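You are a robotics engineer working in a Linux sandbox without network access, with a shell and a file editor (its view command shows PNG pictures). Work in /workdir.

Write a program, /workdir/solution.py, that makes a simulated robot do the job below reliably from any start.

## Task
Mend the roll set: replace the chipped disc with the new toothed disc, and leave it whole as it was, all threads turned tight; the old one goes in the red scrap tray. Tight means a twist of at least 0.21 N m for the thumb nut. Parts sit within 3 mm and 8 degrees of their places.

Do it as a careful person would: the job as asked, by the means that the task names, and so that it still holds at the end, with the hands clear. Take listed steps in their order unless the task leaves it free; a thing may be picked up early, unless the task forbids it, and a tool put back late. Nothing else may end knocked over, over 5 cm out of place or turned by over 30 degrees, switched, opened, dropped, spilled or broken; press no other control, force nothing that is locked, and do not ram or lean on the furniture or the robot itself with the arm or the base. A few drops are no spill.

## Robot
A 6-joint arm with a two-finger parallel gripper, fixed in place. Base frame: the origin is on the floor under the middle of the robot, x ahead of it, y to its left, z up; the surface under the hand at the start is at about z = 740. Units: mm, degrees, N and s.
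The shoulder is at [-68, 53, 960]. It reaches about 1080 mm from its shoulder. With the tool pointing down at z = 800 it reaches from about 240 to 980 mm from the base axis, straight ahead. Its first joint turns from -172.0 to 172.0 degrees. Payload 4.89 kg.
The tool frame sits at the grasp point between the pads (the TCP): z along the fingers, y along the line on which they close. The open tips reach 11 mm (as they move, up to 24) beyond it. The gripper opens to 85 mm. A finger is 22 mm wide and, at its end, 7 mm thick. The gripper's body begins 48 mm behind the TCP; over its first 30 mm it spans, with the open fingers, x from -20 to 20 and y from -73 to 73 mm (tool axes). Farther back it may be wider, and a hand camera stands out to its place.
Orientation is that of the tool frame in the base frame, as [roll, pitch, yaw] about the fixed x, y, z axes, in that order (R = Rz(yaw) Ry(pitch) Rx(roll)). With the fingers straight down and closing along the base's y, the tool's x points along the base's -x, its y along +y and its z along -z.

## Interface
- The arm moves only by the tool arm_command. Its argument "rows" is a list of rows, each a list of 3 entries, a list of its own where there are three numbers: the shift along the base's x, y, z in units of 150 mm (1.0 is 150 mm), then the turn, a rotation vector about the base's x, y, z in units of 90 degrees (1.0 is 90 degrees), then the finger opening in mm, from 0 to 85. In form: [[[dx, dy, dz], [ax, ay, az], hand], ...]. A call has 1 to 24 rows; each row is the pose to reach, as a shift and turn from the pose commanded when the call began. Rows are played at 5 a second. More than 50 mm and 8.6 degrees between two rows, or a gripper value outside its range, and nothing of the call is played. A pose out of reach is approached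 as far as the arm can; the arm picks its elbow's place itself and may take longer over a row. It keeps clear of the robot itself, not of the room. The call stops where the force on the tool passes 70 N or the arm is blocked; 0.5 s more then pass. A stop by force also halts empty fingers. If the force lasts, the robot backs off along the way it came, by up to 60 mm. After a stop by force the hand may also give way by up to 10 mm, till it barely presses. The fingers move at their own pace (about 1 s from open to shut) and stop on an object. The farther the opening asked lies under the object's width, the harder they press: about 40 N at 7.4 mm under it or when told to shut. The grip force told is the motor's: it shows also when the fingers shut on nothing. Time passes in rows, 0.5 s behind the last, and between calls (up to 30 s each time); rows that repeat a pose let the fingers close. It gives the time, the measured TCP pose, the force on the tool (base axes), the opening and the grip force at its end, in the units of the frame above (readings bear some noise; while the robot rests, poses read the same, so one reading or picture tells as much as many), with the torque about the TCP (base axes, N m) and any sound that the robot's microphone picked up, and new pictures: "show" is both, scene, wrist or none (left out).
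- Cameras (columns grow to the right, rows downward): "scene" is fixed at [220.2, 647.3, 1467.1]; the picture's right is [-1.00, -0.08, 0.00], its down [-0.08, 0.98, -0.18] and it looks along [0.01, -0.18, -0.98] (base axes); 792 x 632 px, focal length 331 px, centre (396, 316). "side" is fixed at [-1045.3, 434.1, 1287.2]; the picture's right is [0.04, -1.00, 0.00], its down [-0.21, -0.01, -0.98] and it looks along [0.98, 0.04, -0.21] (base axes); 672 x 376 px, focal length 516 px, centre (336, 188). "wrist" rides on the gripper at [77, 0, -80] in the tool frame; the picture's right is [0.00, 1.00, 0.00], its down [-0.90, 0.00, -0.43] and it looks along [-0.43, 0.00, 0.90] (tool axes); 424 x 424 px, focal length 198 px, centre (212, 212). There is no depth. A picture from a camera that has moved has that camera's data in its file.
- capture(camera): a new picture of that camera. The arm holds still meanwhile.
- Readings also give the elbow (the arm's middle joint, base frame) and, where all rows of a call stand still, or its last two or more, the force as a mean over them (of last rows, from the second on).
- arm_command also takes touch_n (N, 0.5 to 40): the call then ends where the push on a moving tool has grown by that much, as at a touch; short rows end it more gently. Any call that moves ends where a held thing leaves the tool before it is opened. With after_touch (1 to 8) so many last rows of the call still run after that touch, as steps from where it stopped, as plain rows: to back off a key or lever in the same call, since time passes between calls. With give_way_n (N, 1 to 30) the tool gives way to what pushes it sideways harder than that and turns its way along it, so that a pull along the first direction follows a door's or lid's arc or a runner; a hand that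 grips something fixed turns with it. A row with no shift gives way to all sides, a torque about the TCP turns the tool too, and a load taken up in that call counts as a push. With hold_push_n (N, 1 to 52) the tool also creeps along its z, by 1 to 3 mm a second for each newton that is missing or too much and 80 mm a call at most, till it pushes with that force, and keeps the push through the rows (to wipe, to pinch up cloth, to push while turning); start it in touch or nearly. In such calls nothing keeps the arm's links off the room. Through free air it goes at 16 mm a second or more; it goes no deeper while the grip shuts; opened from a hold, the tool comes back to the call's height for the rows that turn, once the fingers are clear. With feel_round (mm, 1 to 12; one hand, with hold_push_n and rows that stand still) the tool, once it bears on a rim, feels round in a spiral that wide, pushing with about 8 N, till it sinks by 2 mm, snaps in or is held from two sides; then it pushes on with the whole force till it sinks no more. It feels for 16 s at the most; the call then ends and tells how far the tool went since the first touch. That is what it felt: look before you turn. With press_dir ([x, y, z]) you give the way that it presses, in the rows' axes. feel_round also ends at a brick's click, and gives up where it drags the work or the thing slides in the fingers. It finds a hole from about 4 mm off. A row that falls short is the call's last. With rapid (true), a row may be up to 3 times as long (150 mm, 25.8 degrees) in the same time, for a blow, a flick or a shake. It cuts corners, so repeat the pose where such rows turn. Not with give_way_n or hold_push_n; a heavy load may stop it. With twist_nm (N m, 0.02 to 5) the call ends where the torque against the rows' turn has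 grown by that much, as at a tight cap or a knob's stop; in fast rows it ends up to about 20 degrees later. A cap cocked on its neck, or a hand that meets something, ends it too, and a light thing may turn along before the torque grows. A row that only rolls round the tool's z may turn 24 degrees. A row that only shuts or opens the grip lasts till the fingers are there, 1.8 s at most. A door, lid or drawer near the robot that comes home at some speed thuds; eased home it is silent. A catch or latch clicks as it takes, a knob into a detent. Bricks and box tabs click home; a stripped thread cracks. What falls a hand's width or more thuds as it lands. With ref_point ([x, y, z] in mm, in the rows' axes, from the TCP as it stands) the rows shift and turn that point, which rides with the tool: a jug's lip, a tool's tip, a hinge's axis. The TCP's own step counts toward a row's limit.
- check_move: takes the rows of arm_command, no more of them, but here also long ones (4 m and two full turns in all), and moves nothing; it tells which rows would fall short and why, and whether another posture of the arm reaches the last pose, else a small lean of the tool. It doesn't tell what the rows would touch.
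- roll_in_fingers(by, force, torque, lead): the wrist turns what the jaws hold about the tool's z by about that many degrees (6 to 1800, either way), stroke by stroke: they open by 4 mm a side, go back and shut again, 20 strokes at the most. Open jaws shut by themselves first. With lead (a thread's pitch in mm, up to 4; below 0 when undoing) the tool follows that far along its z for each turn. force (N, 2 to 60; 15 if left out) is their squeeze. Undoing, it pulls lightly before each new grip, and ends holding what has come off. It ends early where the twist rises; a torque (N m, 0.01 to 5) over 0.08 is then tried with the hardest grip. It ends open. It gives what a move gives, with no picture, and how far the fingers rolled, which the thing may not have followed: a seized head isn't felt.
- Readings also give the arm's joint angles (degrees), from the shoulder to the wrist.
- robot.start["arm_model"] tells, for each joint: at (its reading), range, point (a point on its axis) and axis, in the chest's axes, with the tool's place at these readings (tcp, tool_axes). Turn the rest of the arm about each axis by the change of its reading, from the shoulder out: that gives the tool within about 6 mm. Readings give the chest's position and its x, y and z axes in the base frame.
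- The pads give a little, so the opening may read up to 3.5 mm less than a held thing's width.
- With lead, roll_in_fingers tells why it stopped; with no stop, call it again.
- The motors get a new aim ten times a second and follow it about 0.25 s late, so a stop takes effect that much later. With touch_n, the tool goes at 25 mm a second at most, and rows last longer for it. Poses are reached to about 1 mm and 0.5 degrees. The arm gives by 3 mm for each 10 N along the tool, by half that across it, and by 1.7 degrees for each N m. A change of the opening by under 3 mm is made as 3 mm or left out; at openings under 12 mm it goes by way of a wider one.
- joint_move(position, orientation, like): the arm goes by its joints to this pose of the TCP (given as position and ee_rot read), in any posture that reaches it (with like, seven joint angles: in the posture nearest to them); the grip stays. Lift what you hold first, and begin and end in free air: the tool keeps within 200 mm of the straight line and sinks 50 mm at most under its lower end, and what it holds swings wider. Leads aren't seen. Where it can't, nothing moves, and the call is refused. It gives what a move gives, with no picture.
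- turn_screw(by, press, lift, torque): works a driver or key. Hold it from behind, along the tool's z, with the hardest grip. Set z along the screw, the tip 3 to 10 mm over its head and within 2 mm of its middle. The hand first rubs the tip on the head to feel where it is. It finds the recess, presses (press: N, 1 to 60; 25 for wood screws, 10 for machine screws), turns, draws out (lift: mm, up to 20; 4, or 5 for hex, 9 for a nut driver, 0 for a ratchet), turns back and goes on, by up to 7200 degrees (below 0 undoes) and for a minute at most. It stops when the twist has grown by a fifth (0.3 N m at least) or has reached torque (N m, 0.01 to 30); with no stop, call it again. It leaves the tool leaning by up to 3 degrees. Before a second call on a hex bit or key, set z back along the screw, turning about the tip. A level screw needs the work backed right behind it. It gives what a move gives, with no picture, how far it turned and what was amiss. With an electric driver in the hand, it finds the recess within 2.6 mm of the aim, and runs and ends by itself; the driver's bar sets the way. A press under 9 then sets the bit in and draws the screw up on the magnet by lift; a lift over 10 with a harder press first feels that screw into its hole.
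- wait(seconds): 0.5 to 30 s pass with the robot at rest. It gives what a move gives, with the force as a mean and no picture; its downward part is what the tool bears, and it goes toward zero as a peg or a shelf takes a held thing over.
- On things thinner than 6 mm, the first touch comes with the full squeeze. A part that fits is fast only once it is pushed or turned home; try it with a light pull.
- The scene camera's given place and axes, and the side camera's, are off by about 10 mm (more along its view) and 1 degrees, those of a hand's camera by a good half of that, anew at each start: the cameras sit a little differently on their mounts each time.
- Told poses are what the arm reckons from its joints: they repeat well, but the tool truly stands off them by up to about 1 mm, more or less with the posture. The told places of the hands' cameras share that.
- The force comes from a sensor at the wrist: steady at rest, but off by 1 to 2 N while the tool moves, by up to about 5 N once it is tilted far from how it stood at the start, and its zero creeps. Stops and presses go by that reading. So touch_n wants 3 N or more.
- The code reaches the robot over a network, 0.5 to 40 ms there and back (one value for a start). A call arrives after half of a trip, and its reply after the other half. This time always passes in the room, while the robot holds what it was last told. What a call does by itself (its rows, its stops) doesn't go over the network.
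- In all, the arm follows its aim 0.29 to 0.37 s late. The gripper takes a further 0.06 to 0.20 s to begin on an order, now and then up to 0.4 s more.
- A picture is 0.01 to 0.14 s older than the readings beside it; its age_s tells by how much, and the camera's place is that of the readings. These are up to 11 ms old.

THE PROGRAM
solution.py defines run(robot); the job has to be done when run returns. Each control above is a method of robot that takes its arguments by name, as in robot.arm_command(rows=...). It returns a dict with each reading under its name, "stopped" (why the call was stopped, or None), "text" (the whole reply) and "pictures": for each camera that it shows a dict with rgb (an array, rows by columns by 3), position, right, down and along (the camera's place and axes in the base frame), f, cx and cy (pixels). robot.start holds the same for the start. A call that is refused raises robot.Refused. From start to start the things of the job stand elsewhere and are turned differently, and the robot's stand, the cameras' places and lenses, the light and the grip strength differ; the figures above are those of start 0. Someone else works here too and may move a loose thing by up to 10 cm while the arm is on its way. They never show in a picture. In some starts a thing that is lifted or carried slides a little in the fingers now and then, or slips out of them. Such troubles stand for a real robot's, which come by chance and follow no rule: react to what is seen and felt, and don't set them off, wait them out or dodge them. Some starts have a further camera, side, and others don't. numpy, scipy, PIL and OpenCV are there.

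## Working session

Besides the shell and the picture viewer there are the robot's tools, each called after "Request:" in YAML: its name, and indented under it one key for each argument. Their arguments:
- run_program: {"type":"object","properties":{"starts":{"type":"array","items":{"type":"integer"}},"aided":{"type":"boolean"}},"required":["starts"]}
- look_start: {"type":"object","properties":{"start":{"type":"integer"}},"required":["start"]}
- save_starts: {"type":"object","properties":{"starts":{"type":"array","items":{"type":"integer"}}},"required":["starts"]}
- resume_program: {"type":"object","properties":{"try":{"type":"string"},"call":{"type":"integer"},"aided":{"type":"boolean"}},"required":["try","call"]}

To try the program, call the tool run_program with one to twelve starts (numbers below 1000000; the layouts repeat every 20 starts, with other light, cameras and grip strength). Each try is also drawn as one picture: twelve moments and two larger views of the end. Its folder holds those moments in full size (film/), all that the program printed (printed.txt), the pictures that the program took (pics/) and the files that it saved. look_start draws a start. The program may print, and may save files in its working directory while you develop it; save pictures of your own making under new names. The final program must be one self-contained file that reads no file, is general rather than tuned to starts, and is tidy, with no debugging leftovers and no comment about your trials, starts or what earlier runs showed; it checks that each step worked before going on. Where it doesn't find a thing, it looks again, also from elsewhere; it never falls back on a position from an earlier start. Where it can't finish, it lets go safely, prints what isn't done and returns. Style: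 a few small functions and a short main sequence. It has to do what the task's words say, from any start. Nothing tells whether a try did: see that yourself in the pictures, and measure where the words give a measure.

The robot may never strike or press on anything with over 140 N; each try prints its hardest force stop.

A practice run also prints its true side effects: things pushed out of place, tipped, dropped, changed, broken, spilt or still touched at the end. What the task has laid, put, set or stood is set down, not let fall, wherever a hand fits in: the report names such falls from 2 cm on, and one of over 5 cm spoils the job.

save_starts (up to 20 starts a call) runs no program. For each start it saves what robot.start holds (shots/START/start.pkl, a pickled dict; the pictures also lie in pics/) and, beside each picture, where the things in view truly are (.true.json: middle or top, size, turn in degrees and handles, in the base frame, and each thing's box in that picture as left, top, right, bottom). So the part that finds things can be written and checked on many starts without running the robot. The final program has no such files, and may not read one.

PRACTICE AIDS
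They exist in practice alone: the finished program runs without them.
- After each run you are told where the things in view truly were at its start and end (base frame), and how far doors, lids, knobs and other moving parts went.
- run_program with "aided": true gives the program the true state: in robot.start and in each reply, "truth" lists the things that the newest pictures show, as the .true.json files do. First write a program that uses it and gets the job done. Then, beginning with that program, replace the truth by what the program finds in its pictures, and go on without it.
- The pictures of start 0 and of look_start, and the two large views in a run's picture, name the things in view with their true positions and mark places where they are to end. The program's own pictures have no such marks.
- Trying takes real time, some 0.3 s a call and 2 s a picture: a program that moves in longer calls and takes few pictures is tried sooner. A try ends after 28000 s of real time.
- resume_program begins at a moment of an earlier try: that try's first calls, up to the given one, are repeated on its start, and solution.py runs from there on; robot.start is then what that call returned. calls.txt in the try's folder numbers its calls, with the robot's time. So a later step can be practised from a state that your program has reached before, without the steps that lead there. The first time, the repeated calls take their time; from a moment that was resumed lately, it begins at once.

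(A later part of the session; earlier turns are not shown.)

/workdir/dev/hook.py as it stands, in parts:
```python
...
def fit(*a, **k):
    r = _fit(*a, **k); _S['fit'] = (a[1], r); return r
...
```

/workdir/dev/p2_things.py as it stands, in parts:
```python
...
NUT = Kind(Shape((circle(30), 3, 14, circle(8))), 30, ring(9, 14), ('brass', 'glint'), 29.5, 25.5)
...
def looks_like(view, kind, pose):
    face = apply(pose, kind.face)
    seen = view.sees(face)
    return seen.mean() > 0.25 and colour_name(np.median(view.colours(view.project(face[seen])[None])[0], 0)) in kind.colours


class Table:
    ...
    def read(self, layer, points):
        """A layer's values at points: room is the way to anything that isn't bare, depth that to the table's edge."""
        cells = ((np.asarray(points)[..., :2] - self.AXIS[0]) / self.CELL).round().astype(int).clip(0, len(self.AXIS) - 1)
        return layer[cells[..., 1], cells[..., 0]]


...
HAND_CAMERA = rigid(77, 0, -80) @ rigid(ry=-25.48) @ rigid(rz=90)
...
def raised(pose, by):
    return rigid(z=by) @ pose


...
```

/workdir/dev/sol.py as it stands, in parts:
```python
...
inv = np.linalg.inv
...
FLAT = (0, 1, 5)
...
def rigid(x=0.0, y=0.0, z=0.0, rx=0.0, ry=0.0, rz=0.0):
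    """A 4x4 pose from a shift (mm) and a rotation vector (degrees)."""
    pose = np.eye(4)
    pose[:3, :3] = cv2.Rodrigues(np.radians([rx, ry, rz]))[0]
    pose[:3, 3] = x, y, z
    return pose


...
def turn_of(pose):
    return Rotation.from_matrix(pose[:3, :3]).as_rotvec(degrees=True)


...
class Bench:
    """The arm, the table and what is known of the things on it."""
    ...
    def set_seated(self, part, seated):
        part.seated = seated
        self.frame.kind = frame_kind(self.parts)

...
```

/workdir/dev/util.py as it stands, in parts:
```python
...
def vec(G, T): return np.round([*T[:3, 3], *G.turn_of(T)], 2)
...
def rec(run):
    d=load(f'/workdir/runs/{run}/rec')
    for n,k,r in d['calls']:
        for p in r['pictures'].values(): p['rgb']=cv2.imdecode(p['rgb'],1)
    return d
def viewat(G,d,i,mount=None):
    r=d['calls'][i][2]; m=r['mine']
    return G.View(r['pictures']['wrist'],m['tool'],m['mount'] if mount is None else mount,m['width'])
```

View /workdir/v/a.jpg

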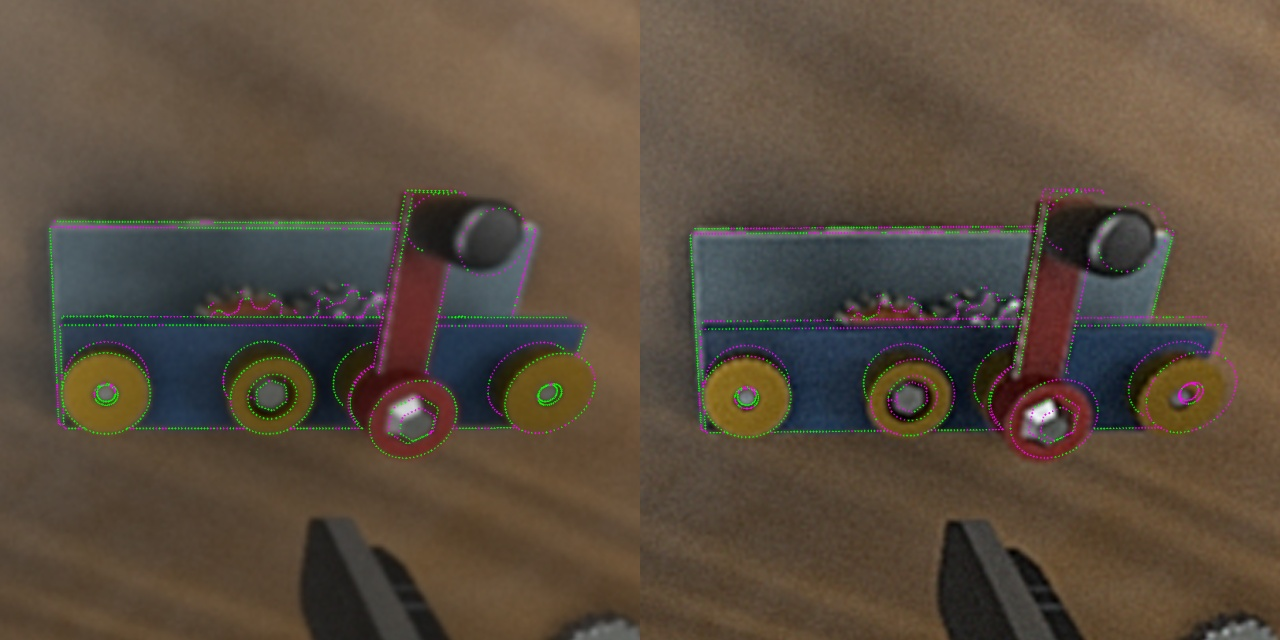

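```bash
cd /workdir/dev; grep -E "close_on|= insert|= hold|roll frame|> install|> pick|SETBACK" ../runs/012_start33/log.txt | sed -E 's/ +/ /g' | cut -c1-170 | tail -n +10
```

```text
 45.3 #18 > pick_seated hand crank
 57.7 #20 = sightings roll frame 1 guesses 0.72 [508.35 476.14 740. -52.77]
 63.7 #25 = close_on hand crank hold [ 1.07 0.63 -28.88 0.33 0.13 0.12] moved [0.64 0.06 0. 0. 0. 0.21] q 0.53
 77.0 #34 > pick_seated left thumb nut
 79.5 #36 = sightings roll frame 1 guesses 0.72 [508.4 476.39 740. -52.81]
 157.7 #71 = close_on left thumb nut hold [ -0.6 0.34 -25.53 0.07 -0.03 0.55] moved [-1.02 0.12 0. 0. 0. 0.55] q 0.84
 172.9 #80 > pick_seated right thumb nut
 175.9 #82 = sightings roll frame 1 guesses 0.85 [507.79 476.14 740. -52.66]
 254.5 #117 = close_on right thumb nut hold [ -0.39 0.44 -25.81 0.02 -0.04 -1.1 ] moved [-0.5 0.45 0. -0. 0. -1.05] q 0.89
 269.8 #126 > pick_seated bearing plate
 272.7 #128 = sightings roll frame 1 guesses 0.83 [507.95 476.11 740. -52.71]
 278.8 #133 = close_on bearing plate hold [ -0.75 0.46 -24.01 -0.05 0.33 -0.15] moved [-0.42 0.51 0. 0. 0. -0.21] q 0.66
 293.8 #142 > pick_seated upper disc
 296.2 #144 = sightings roll frame 1 guesses 0.71 [508.68 475.74 740. -52.71]
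 301.9 #149 = close_on upper disc hold [ -1.21 0.37 -22.94 -0.01 -0.08 0.18] moved [-1.01 0.77 0. 0. 0. 0.07] q 0.52
 318.1 #158 > pick_seated spacing collar
 321.5 #160 = sightings roll frame 1 guesses 0.78 [508.16 476.41 740. -52.84]
 326.9 #165 = close_on spacing collar hold [ -0.02 0.45 -25.45 -0.08 0.24 4.53] moved [-0.09 0.17 0. 0. 0. 4.57] q 0.56
 342.8 #174 > pick_seated chipped disc
 346.5 #176 = sightings roll frame 1 guesses 0.76 [508.26 476.31 740. -52.76]
 353.3 #182 !! SETBACK close_on the fingers did not close on it
 353.3 #182 !! SETBACK pick_seated the fingers did not close on it
 353.3 #182 > pick_seated chipped disc
 356.1 #185 = sightings roll frame 1 guesses 0.74 [508.65 475.97 740. -52.84]
 361.7 #190 = close_on chipped disc hold [ -0.59 0.37 -23.4 0.05 0.08 0.32] moved [-0.49 0.09 0. 0. 0. 0.15] q 0.41
 379.5 #201 > pick_loose new disc
 390.3 #210 = close_on new disc hold [ 5.17 0.36 -25.1 -12.45 -7.11 119.59] moved [0.33 0.23 0. 0. 0. 0.22] q 0.70
 390.3 #210 > install new disc
 395.1 #213 = sightings roll frame 1 guesses 0.78 [508.22 475.08 740. -52.62]
 395.1 #213 = hold moved [-0.66 -1.28 0. -0. 0. -3.98] q 0.83
 395.1 #213 !! SETBACK install it has slid in the fingers
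 409.6 #221 > pick_loose new disc
 420.8 #230 = close_on new disc hold [ -0.45 0.43 -22.54 -0.21 0.15 0.33] moved [-0.41 0.98 0. 0. 0. 0.12] q 0.69
 420.8 #230 > install new disc
 425.8 #233 = sightings roll frame 1 guesses 0.80 [508.42 475.43 740. -52.8 ]
 425.8 #233 = hold moved [ 0.05 -0.04 -0. -0. 0. -0.04] q 0.75
 444.4 #238 = insert off [-0.8 -1.22 -0.26 -0.21 0.06 -0.03]
 448.5 #241 > pick_loose spacing collar
 459.1 #250 = close_on spacing collar hold [ -0.96 0.39 -25.34 -0. -0.07 -1.8 ] moved [-0.73 0.22 0. 0. 0. -1.73] q 0.85
 459.1 #250 > install spacing collar
 465.0 #253 = sightings roll frame 1 guesses 0.73 [507.78 476.24 740. -52.62]
 465.0 #253 = hold moved [ 0.01 0.04 0. 0. 0. -0.71] q 0.73
 471.9 #256 = insert off [-0.48 -0.24 0.23 -0.01 0.07 -0.32]
 475.6 #259 > pick_loose upper disc
 485.9 #268 = close_on upper disc hold [ 0.12 0.44 -22.71 0.06 0.02 -0.24] moved [-0.17 0.75 0. 0. 0. 0.06] q 0.63
 485.9 #268 > install upper disc
 491.2 #271 = sightings roll frame 1 guesses 0.75 [508.55 475.63 740. -52.69]
 491.2 #271 = hold moved [-0.12 -0.04 0. -0. 0. -0.09] q 0.65
 510.8 #276 = insert off [-0.79 -0.96 0.11 -0.34 -0.22 -0.45]
 514.5 #279 > pick_loose bearing plate
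 523.8 #288 = close_on bearing plate hold [ -0.68 0.47 -24.51 0.2 -0.08 0.23] moved [-0.28 -0.07 0. 0. 0. -0.04] q 0.73
 523.8 #288 > install bearing plate
 528.3 #291 = sightings roll frame 1 guesses 0.76 [509.17 475.9 740. -52.58]
 528.3 #291 = hold moved [-0.14 -0.01 0. -0. -0. -0.1 ] q 0.71
 539.7 #296 = insert off [-1.02 -0.15 0.01 -0.1 0.18 -0.21]
 543.3 #299 > pick_loose right thumb nut
 556.4 #312 = close_on right thumb nut hold [ -0.43 0.52 -25.36 -0. -0.02 -63.22] moved [-0.88 -0.14 0. 0. 0. -3.3 ] q 0.79
 556.4 #312 > install right thumb nut
 560.1 #315 = sightings roll frame 1 guesses 0.80 [508.18 475.55 740. -52.55]
 560.1 #315 = hold moved [ 0.02 -0.02 0. -0. 0. -0.96] q 0.85
 571.4 #320 = insert off [-1.41 -0.44 -0.44 -0.31 0.12 0.06]
 657.4 #364 > pick_loose left thumb nut
 668.3 #373 = close_on left thumb nut hold [ -0.27 0.37 -25.3 -0.13 0.07 -3.65] moved [-0.63 0.37 0. 0. 0. -3.19] q 0.77
 668.3 #373 > install left thumb nut
 673.3 #376 = sightings roll frame 1 guesses 0.70 [508.76 475.88 740. -52.71]
 673.3 #376 = hold moved [-0.05 -0.02 0. 0. -0. -0.32] q 0.86
 684.0 #381 = insert off [-2.35 0.41 -0.11 -0.03 0.02 -0.17]
 777.4 #433 > pick_loose hand crank
 789.0 #442 = close_on hand crank hold [ 0.31 0.49 -29.23 -0.12 -0.02 -1.92] moved [-0.14 0.62 0. 0. 0. -0.44] q 0.70
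 789.0 #442 > install hand crank
 792.8 #445 = sightings roll frame 1 guesses 0.75 [508.74 475.75 740. -52.42]
 792.8 #445 = hold moved [ 0.02 -0.09 0. 0. 0. 0.23] q 0.70
 798.6 #448 = insert off [-0.19 0.6 0.13 -0.02 0.02 -0.6 ]
```

```bash
cd /workdir/dev; cat > t11.py <<'E'
from util import *; import sol as G; from sol import *
import re
np.set_printoptions(precision=2)
for run in ('012_start33','012_start2'):
    d=rec(run)
    class R: start=d['start']
    log=open(f'/workdir/runs/{run}/log.txt').read().split('\n')
    ci=[i for i,l in enumerate(log) if '= calibrate' in l][0]
    pics=[int(l.split('PIC')[1]) for l in log[:ci] if 'PIC' in l][-5:]
    fr=[float(x) for x in re.findall(r'-?\d+\.\d*',log[ci].split('frame')[1])]; F0=rigid(*fr)
    near=[]
    for i,l in enumerate(log):
        if '= close_on' in l and len(near)<7:
            near.append([int(m.split('PIC')[1]) for m in log[:i] if 'PIC' in m][-1])
    M0=d['calls'][near[0]][2]['mine']['mount']
    for free in (FLAT,(0,1,2,5),range(6)):
        b=Bench(R); views=[viewat(G,d,i,M0) for i in pics]
        F,q=fit(b.frame.kind.shape,F0,views,free,(2,1.5,1.5,1.5),True); M=inv(views[0].tool)@views[0].camera
        print(run,list(free),'frame',vec(G,F),'mount',vec(G,inv(HAND_CAMERA)@M),round(q,3))
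        out=[]
        for part,i in zip(b.parts,near):
            v=viewat(G,d,i,M)
            if part.kind is NUT: b.set_seated(part,False)
            p,q=fit(b.frame.kind.shape,F,[v],FLAT,(3,2,1.5,1.5))
            seat=F@part.seat; s2=p@part.seat
            pp,q2=fit(part.kind.shape,raised(seat,v.tool[2,3]-part.kind.height-seat[2,3]) if part.kind is NUT else seat,[v])
            out.append(f'{part.name[:9]:9} fr-shift(tool) {(v.tool[:3,:3].T@(s2-seat)[:3,3])[:2]} q{q:.2f} hold {(inv(v.tool)@pp)[:2,3]} seat {(inv(v.tool)@s2)[:2,3]}')
            b.set_seated(part,False)
        print('\n'.join(out))
E
python3 t11.py
```

```text
012_start33 [0, 1, 5] frame [508.4  476.47 740.     0.     0.   -52.73] mount [-0.68  3.74 -2.54 -0.38  0.25  0.02] 0.736
hand cran fr-shift(tool) [ 0.35 -0.35] q0.59 hold [ 1.14 -0.66] seat [ 0.56 -0.69]
left thum fr-shift(tool) [-0.37  0.31] q0.69 hold [-0.51 -0.29] seat [0.39 0.19]
right thu fr-shift(tool) [-0.67 -0.26] q0.73 hold [-0.1  -0.46] seat [ 0.07 -0.16]
bearing p fr-shift(tool) [-0.16  0.11] q0.69 hold [-0.68 -0.46] seat [-0.51 -0.42]
upper dis fr-shift(tool) [ 0.3  -0.16] q0.55 hold [-1.13 -0.38] seat [-0.64  0.01]
spacing c fr-shift(tool) [0.08 0.35] q0.65 hold [ 0.03 -0.45] seat [ 0.29 -0.17]
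chipped d fr-shift(tool) [0.15 0.35] q0.62 hold [-0.53 -0.38] seat [-0.46 -0.16]
012_start33 [0, 1, 2, 5] frame [508.51 476.6  767.85   0.     0.   -52.75] mount [ -0.41  15.81 -28.19  -0.41   0.19   0.03] 0.749
hand cran fr-shift(tool) [ 0.34 -0.57] q0.56 hold [ 1.56 -0.85] seat [ 0.44 -0.71]
left thum fr-shift(tool) [-0.48  0.82] q0.72 hold [1.62 0.32] seat [0.39 0.59]
right thu fr-shift(tool) [-0.78 -0.05] q0.79 hold [ 1.13 -0.1 ] seat [ 0.03 -0.04]
bearing p fr-shift(tool) [0.24 0.55] q0.70 hold [-0.01 -0.18] seat [ 0.01 -0.16]
upper dis fr-shift(tool) [0.71 0.33] q0.51 hold [-1.   -0.06] seat [-0.31  0.33]
spacing c fr-shift(tool) [0.08 0.82] q0.62 hold [ 0.31 -0.72] seat [0.39 0.1 ]
chipped d fr-shift(tool) [0.25 0.67] q0.62 hold [-0.44 -0.28] seat [-0.33  0.02]
012_start33 [0, 1, 2, 3, 4, 5] frame [508.68 476.6  757.36   0.14  -0.19 -52.74] mount [ -0.5   11.03 -18.61  -0.45   0.21  -0.01] 0.754
hand cran fr-shift(tool) [ 0.24 -0.61] q0.56 hold [ 1.46 -0.75] seat [ 0.47 -0.77]
left thum fr-shift(tool) [-0.35  0.73] q0.70 hold [-0.15 -0.75] seat [0.44 0.53]
right thu fr-shift(tool) [-0.63 -0.02] q0.73 hold [0.66 2.07] seat [0.12 0.02]
bearing p fr-shift(tool) [0.34 0.51] q0.69 hold [ 0.02 -0.48] seat [ 0.06 -0.13]
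upper dis fr-shift(tool) [0.55 0.29] q0.54 hold [-0.97 -0.3 ] seat [-0.43  0.31]
spacing c fr-shift(tool) [0.13 0.79] q0.65 hold [ 0.11 -0.33] seat [0.42 0.1 ]
chipped d fr-shift(tool) [0.25 0.71] q0.62 hold [-0.33 -0.34] seat [-0.3   0.04]
012_start2 [0, 1, 5] frame [357.97 519.88 740.     0.     0.    13.48] mount [ 6.08 -1.54 -0.93  0.11 -0.22  0.57] 0.748
hand cran fr-shift(tool) [-0.27  0.04] q0.65 hold [0.18 0.47] seat [-0.2  -0.05]
left thum fr-shift(tool) [ 0.04 -0.18] q0.65 hold [-0.1   0.03] seat [-0.09  0.28]
right thu fr-shift(tool) [-0.27 -0.22] q0.68 hold [-0.23 -0.04] seat [ 0.31 -0.19]
bearing p fr-shift(tool) [-0.29  0.28] q0.75 hold [-0.24  0.01] seat [-0.18 -0.05]
upper dis fr-shift(tool) [-0.06 -0.05] q0.60 hold [0.37 0.21] seat [0.06 0.25]
spacing c fr-shift(tool) [-0.08 -0.15] q0.54 hold [0.59 0.13] seat [ 0.14 -0.15]
chipped d fr-shift(tool) [ 0.03 -0.29] q0.62 hold [0.36 0.08] seat [ 0.02 -0.19]
012_start2 [0, 1, 2, 5] frame [357.96 519.88 743.7    0.     0.    13.48] mount [ 6.08  0.06 -4.29  0.11 -0.22  0.57] 0.748
hand cran fr-shift(tool) [-0.27  0.02] q0.65 hold [0.17 0.47] seat [-0.2  -0.04]
left thum fr-shift(tool) [ 0.07 -0.17] q0.65 hold [-3.03 -0.22] seat [-0.08  0.29]
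right thu fr-shift(tool) [-0.31 -0.21] q0.68 hold [-3.2  -0.19] seat [ 0.25 -0.18]
bearing p fr-shift(tool) [-0.29  0.27] q0.74 hold [-0.26  0.02] seat [-0.18 -0.05]
upper dis fr-shift(tool) [-0.07 -0.04] q0.59 hold [0.36 0.21] seat [0.06 0.25]
spacing c fr-shift(tool) [-0.1  -0.11] q0.54 hold [0.58 0.14] seat [ 0.13 -0.11]
chipped d fr-shift(tool) [ 0.01 -0.26] q0.60 hold [0.35 0.07] seat [-0.01 -0.19]
012_start2 [0, 1, 2, 3, 4, 5] frame [358.09 519.71 754.12  -0.16  -0.11  13.44] mount [  6.26   4.78 -13.72   0.17  -0.26   0.59] 0.748
hand cran fr-shift(tool) [-0.32  0.08] q0.64 hold [0.19 0.51] seat [-0.32  0.06]
left thum fr-shift(tool) [ 0.02 -0.07] q0.67 hold [-1.92  1.07] seat [-0.14  0.33]
right thu fr-shift(tool) [-0.28 -0.28] q0.65 hold [-2.55 -0.64] seat [ 0.25 -0.22]
bearing p fr-shift(tool) [-0.38  0.22] q0.71 hold [-0.34  0.21] seat [-0.25 -0.08]
upper dis fr-shift(tool) [-0.18 -0.03] q0.61 hold [0.31 0.33] seat [0.01 0.29]
spacing c fr-shift(tool) [-0.29 -0.15] q0.56 hold [0.58 0.25] seat [ 0.   -0.07]
chipped d fr-shift(tool) [-0.14 -0.33] q0.64 hold [0.33 0.13] seat [-0.11 -0.18]
```

```bash
cd /workdir/dev; cat > t12.py <<'E'
from util import *; import sol as G; from sol import *
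np.set_printoptions(precision=2)
for run in ('012_start33',):
    d=rec(run); last=d['start']
    for i,(n,k,r) in enumerate(d['calls']):
        if n=='capture':
            if i>190 and i<330:
                m=r['mine']; P=rigid(*last['position']); P[:3,:3]=Rotation.from_euler('xyz',last['ee_rot'],degrees=True).as_matrix()
                print(i,(m['tool']-P)[:3,3],turn_of(m['tool']@inv(P)),r['pictures']['wrist'].get('age_s'),r.get('t'),last['t'],m['part'], [k for k in r if k not in('pictures','truth','mine')] if i==209 else '')
        else: last=r
    for i in (17,232,290,375,444,len(d['calls'])-4):
        print(i,[ (t['centre'],t['yaw']) for t in d['calls'][i][2].get('truth',[]) if t['name']=='roll frame'])
E
python3 t12.py; tail -c 2500 ../runs/012_start33/printed.txt
```

```text
193 [-0.01 -0.08  0.01] [-0.03 -0.01  0.07] 0.11 None 369.9 chipped disc 
200 [ 0.02 -0.21  0.2 ] [0.   0.04 0.02] 0.088 None 379.5 None 
202 [-0.05  0.11  0.08] [-0.    0.06 -0.  ] 0.111 None 383.0 None 
205 [ 0.01 -0.   -0.04] [-0.03  0.03 -0.02] 0.102 None 385.8 None 
209 [ 0.04 -0.13  0.22] [-0.04  0.05  0.06] 0.11 None 390.3 None ['stopped', 'text', 'taken']
212 [ 0.09  0.01 -0.07] [-0.04  0.05  0.07] 0.097 None 395.1 new disc 
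220 [ 0.24 -0.33 -0.05] [0.   0.03 0.07] 0.115 None 409.6 None 
222 [ 0.17 -0.2  -0.06] [-0.11  0.    0.05] 0.1 None 413.8 None 
225 [0.01 0.04 0.12] [0.01 0.03 0.  ] 0.099 None 416.0 None 
229 [ 0.17  0.16 -0.26] [-0.04  0.02  0.01] 0.096 None 420.8 None 
232 [ 0.11 -0.21  0.16] [-0.09  0.04  0.07] 0.116 None 425.8 new disc 
242 [ 0.25 -0.01 -0.25] [-0.02  0.01 -0.01] 0.094 None 452.2 None 
245 [-0.11 -0.01  0.01] [-0.03  0.07  0.06] 0.103 None 454.5 None 
249 [-0.11 -0.07  0.23] [-0.02  0.03 -0.02] 0.11 None 459.1 None 
252 [-0.14  0.38  0.04] [-0.07  0.02  0.05] 0.085 None 465.0 spacing collar 
260 [ 0.02  0.2  -0.03] [-0.07  0.05  0.02] 0.107 None 479.1 None 
263 [-0.32  0.19  0.08] [-0.09  0.    0.02] 0.106 None 481.4 None 
267 [-0.07  0.1  -0.09] [-0.05 -0.    0.02] 0.104 None 485.9 None 
270 [-0.23 -0.13 -0.14] [-0.05  0.07 -0.01] 0.1 None 491.2 upper disc 
280 [-0.31 -0.14  0.3 ] [-0.07  0.    0.09] 0.106 None 516.8 None 
283 [0.09 0.03 0.16] [-0.04  0.07  0.02] 0.091 None 519.1 None 
287 [ 0.   -0.02  0.01] [-0.02  0.01  0.04] 0.085 None 523.8 None 
290 [ 0.11  0.16 -0.07] [0.03 0.02 0.06] 0.093 None 528.3 bearing plate 
300 [ 0.06  0.2  -0.21] [-0.09  0.05  0.08] 0.114 None 544.6 None 
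302 [ 0.15 -0.01 -0.11] [-0.04  0.09  0.01] 0.106 None 547.0 None 
304 [-0.24 -0.1   0.29] [-0.04  0.01 -0.02] 0.095 None 549.4 None 
307 [-0.03 -0.07  0.11] [-0.02 -0.03 -0.01] 0.094 None 551.7 None 
311 [ 0.18 -0.09 -0.04] [-0.01  0.09  0.04] 0.114 None 556.4 None 
314 [ 0.   -0.31  0.  ] [-0.    0.03  0.07] 0.104 None 560.1 right thumb nut 
17 [([507.0, 477.0, 792.0], -53.0)]
232 [([507.0, 477.0, 792.0], -53.0)]
290 [([507.0, 477.0, 792.0], -53.0)]
375 [([507.0, 477.0, 792.0], -53.0)]
444 [([507.0, 477.0, 792.0], -53.0)]
448 [([507.0, 477.0, 792.0], -53.0)]
chipped disc: the fingers did not close on it; trying again
new disc: it has slid in the fingers; trying again
end t 803.5 cpu 48
```

```bash
cd /workdir/dev; cat > t13.py <<'E'
from util import *; import sol as G; from sol import *
import re
np.set_printoptions(precision=1)
for run in ('012_start33','012_start2'):
    d=rec(run)
    class R: start=d['start']
    log=open(f'/workdir/runs/{run}/log.txt').read().split('\n')
    ci=[i for i,l in enumerate(log) if '= calibrate' in l][0]
    fr=[float(x) for x in re.findall(r'-?\d+\.\d*',log[ci].split('frame')[1])]; F=rigid(*fr)
    pics=[[int(m.split('PIC')[1]) for m in log[i:] if 'PIC' in m][0] for i,l in enumerate(log) if '> pick_seated' in l][:7]
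    b=Bench(R)
    for k,part in enumerate(b.parts[:7]):
        s=f'{part.name[:10]:10}'
        for j in (k,k+1,k+2):
            if j>6: continue
            v=viewat(G,d,pics[j]); seat=F@part.seat
            p,q=fit(part.kind.shape,seat,[v],(2,5),(2,1.5,1.5))
            s+=f' | q{q:.2f} {vec(G,inv(seat)@p)[[2,5]]} {looks_like(v,part.kind,p)}'
        print(s)
E
python3 t13.py
```

```text
hand crank | q0.66 [-0.9  0.6] True | q0.18 [-2.7 -0.1] False | q0.34 [-0.3 -1.2] False
left thumb | q0.77 [1.1 1.6] True | q0.00 [0. 0.] False | q0.18 [-1.1 -0.9] False
right thum | q0.68 [ 0.9 -2.9] True | q0.42 [ 0.8 -1.5] False | q0.13 [ 2.8 -0.5] False
bearing pl | q0.70 [ 0.5 -0.1] True | q0.18 [-2.3 -0.1] True | q0.15 [-1.   0.1] True
upper disc | q0.57 [-1.7  0.1] True | q0.16 [2.3 3.1] True | q0.17 [2.3 2.3] True
spacing co | q0.58 [0.1 2.7] True | q0.13 [-4.  1.] False
chipped di | q0.51 [-0.7 -0.1] True
hand crank | q0.66 [-0.5  0.8] True | q0.22 [-2.2 -1. ] False | q0.30 [-1.  -0.4] False
left thumb | q0.68 [ 1.  -1.2] True | q0.09 [-2.2  0.5] False | q0.13 [-1.6 -1.6] False
right thum | q0.78 [0.4 1.8] True | q0.40 [-7.9  0. ] False | q0.22 [ 8.8 -3.1] False
bearing pl | q0.68 [-0.2  0.2] True | q0.16 [-0.2  0.6] True | q0.13 [-1.3  0.1] True
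upper disc | q0.64 [-1.3  0. ] True | q0.13 [ 1.  -2.2] True | q0.15 [ 0.5 -2.1] True
spacing co | q0.63 [-0.4  2.8] True | q0.11 [-2.5 -6.3] False
chipped di | q0.54 [-1.4 -0.1] True
```

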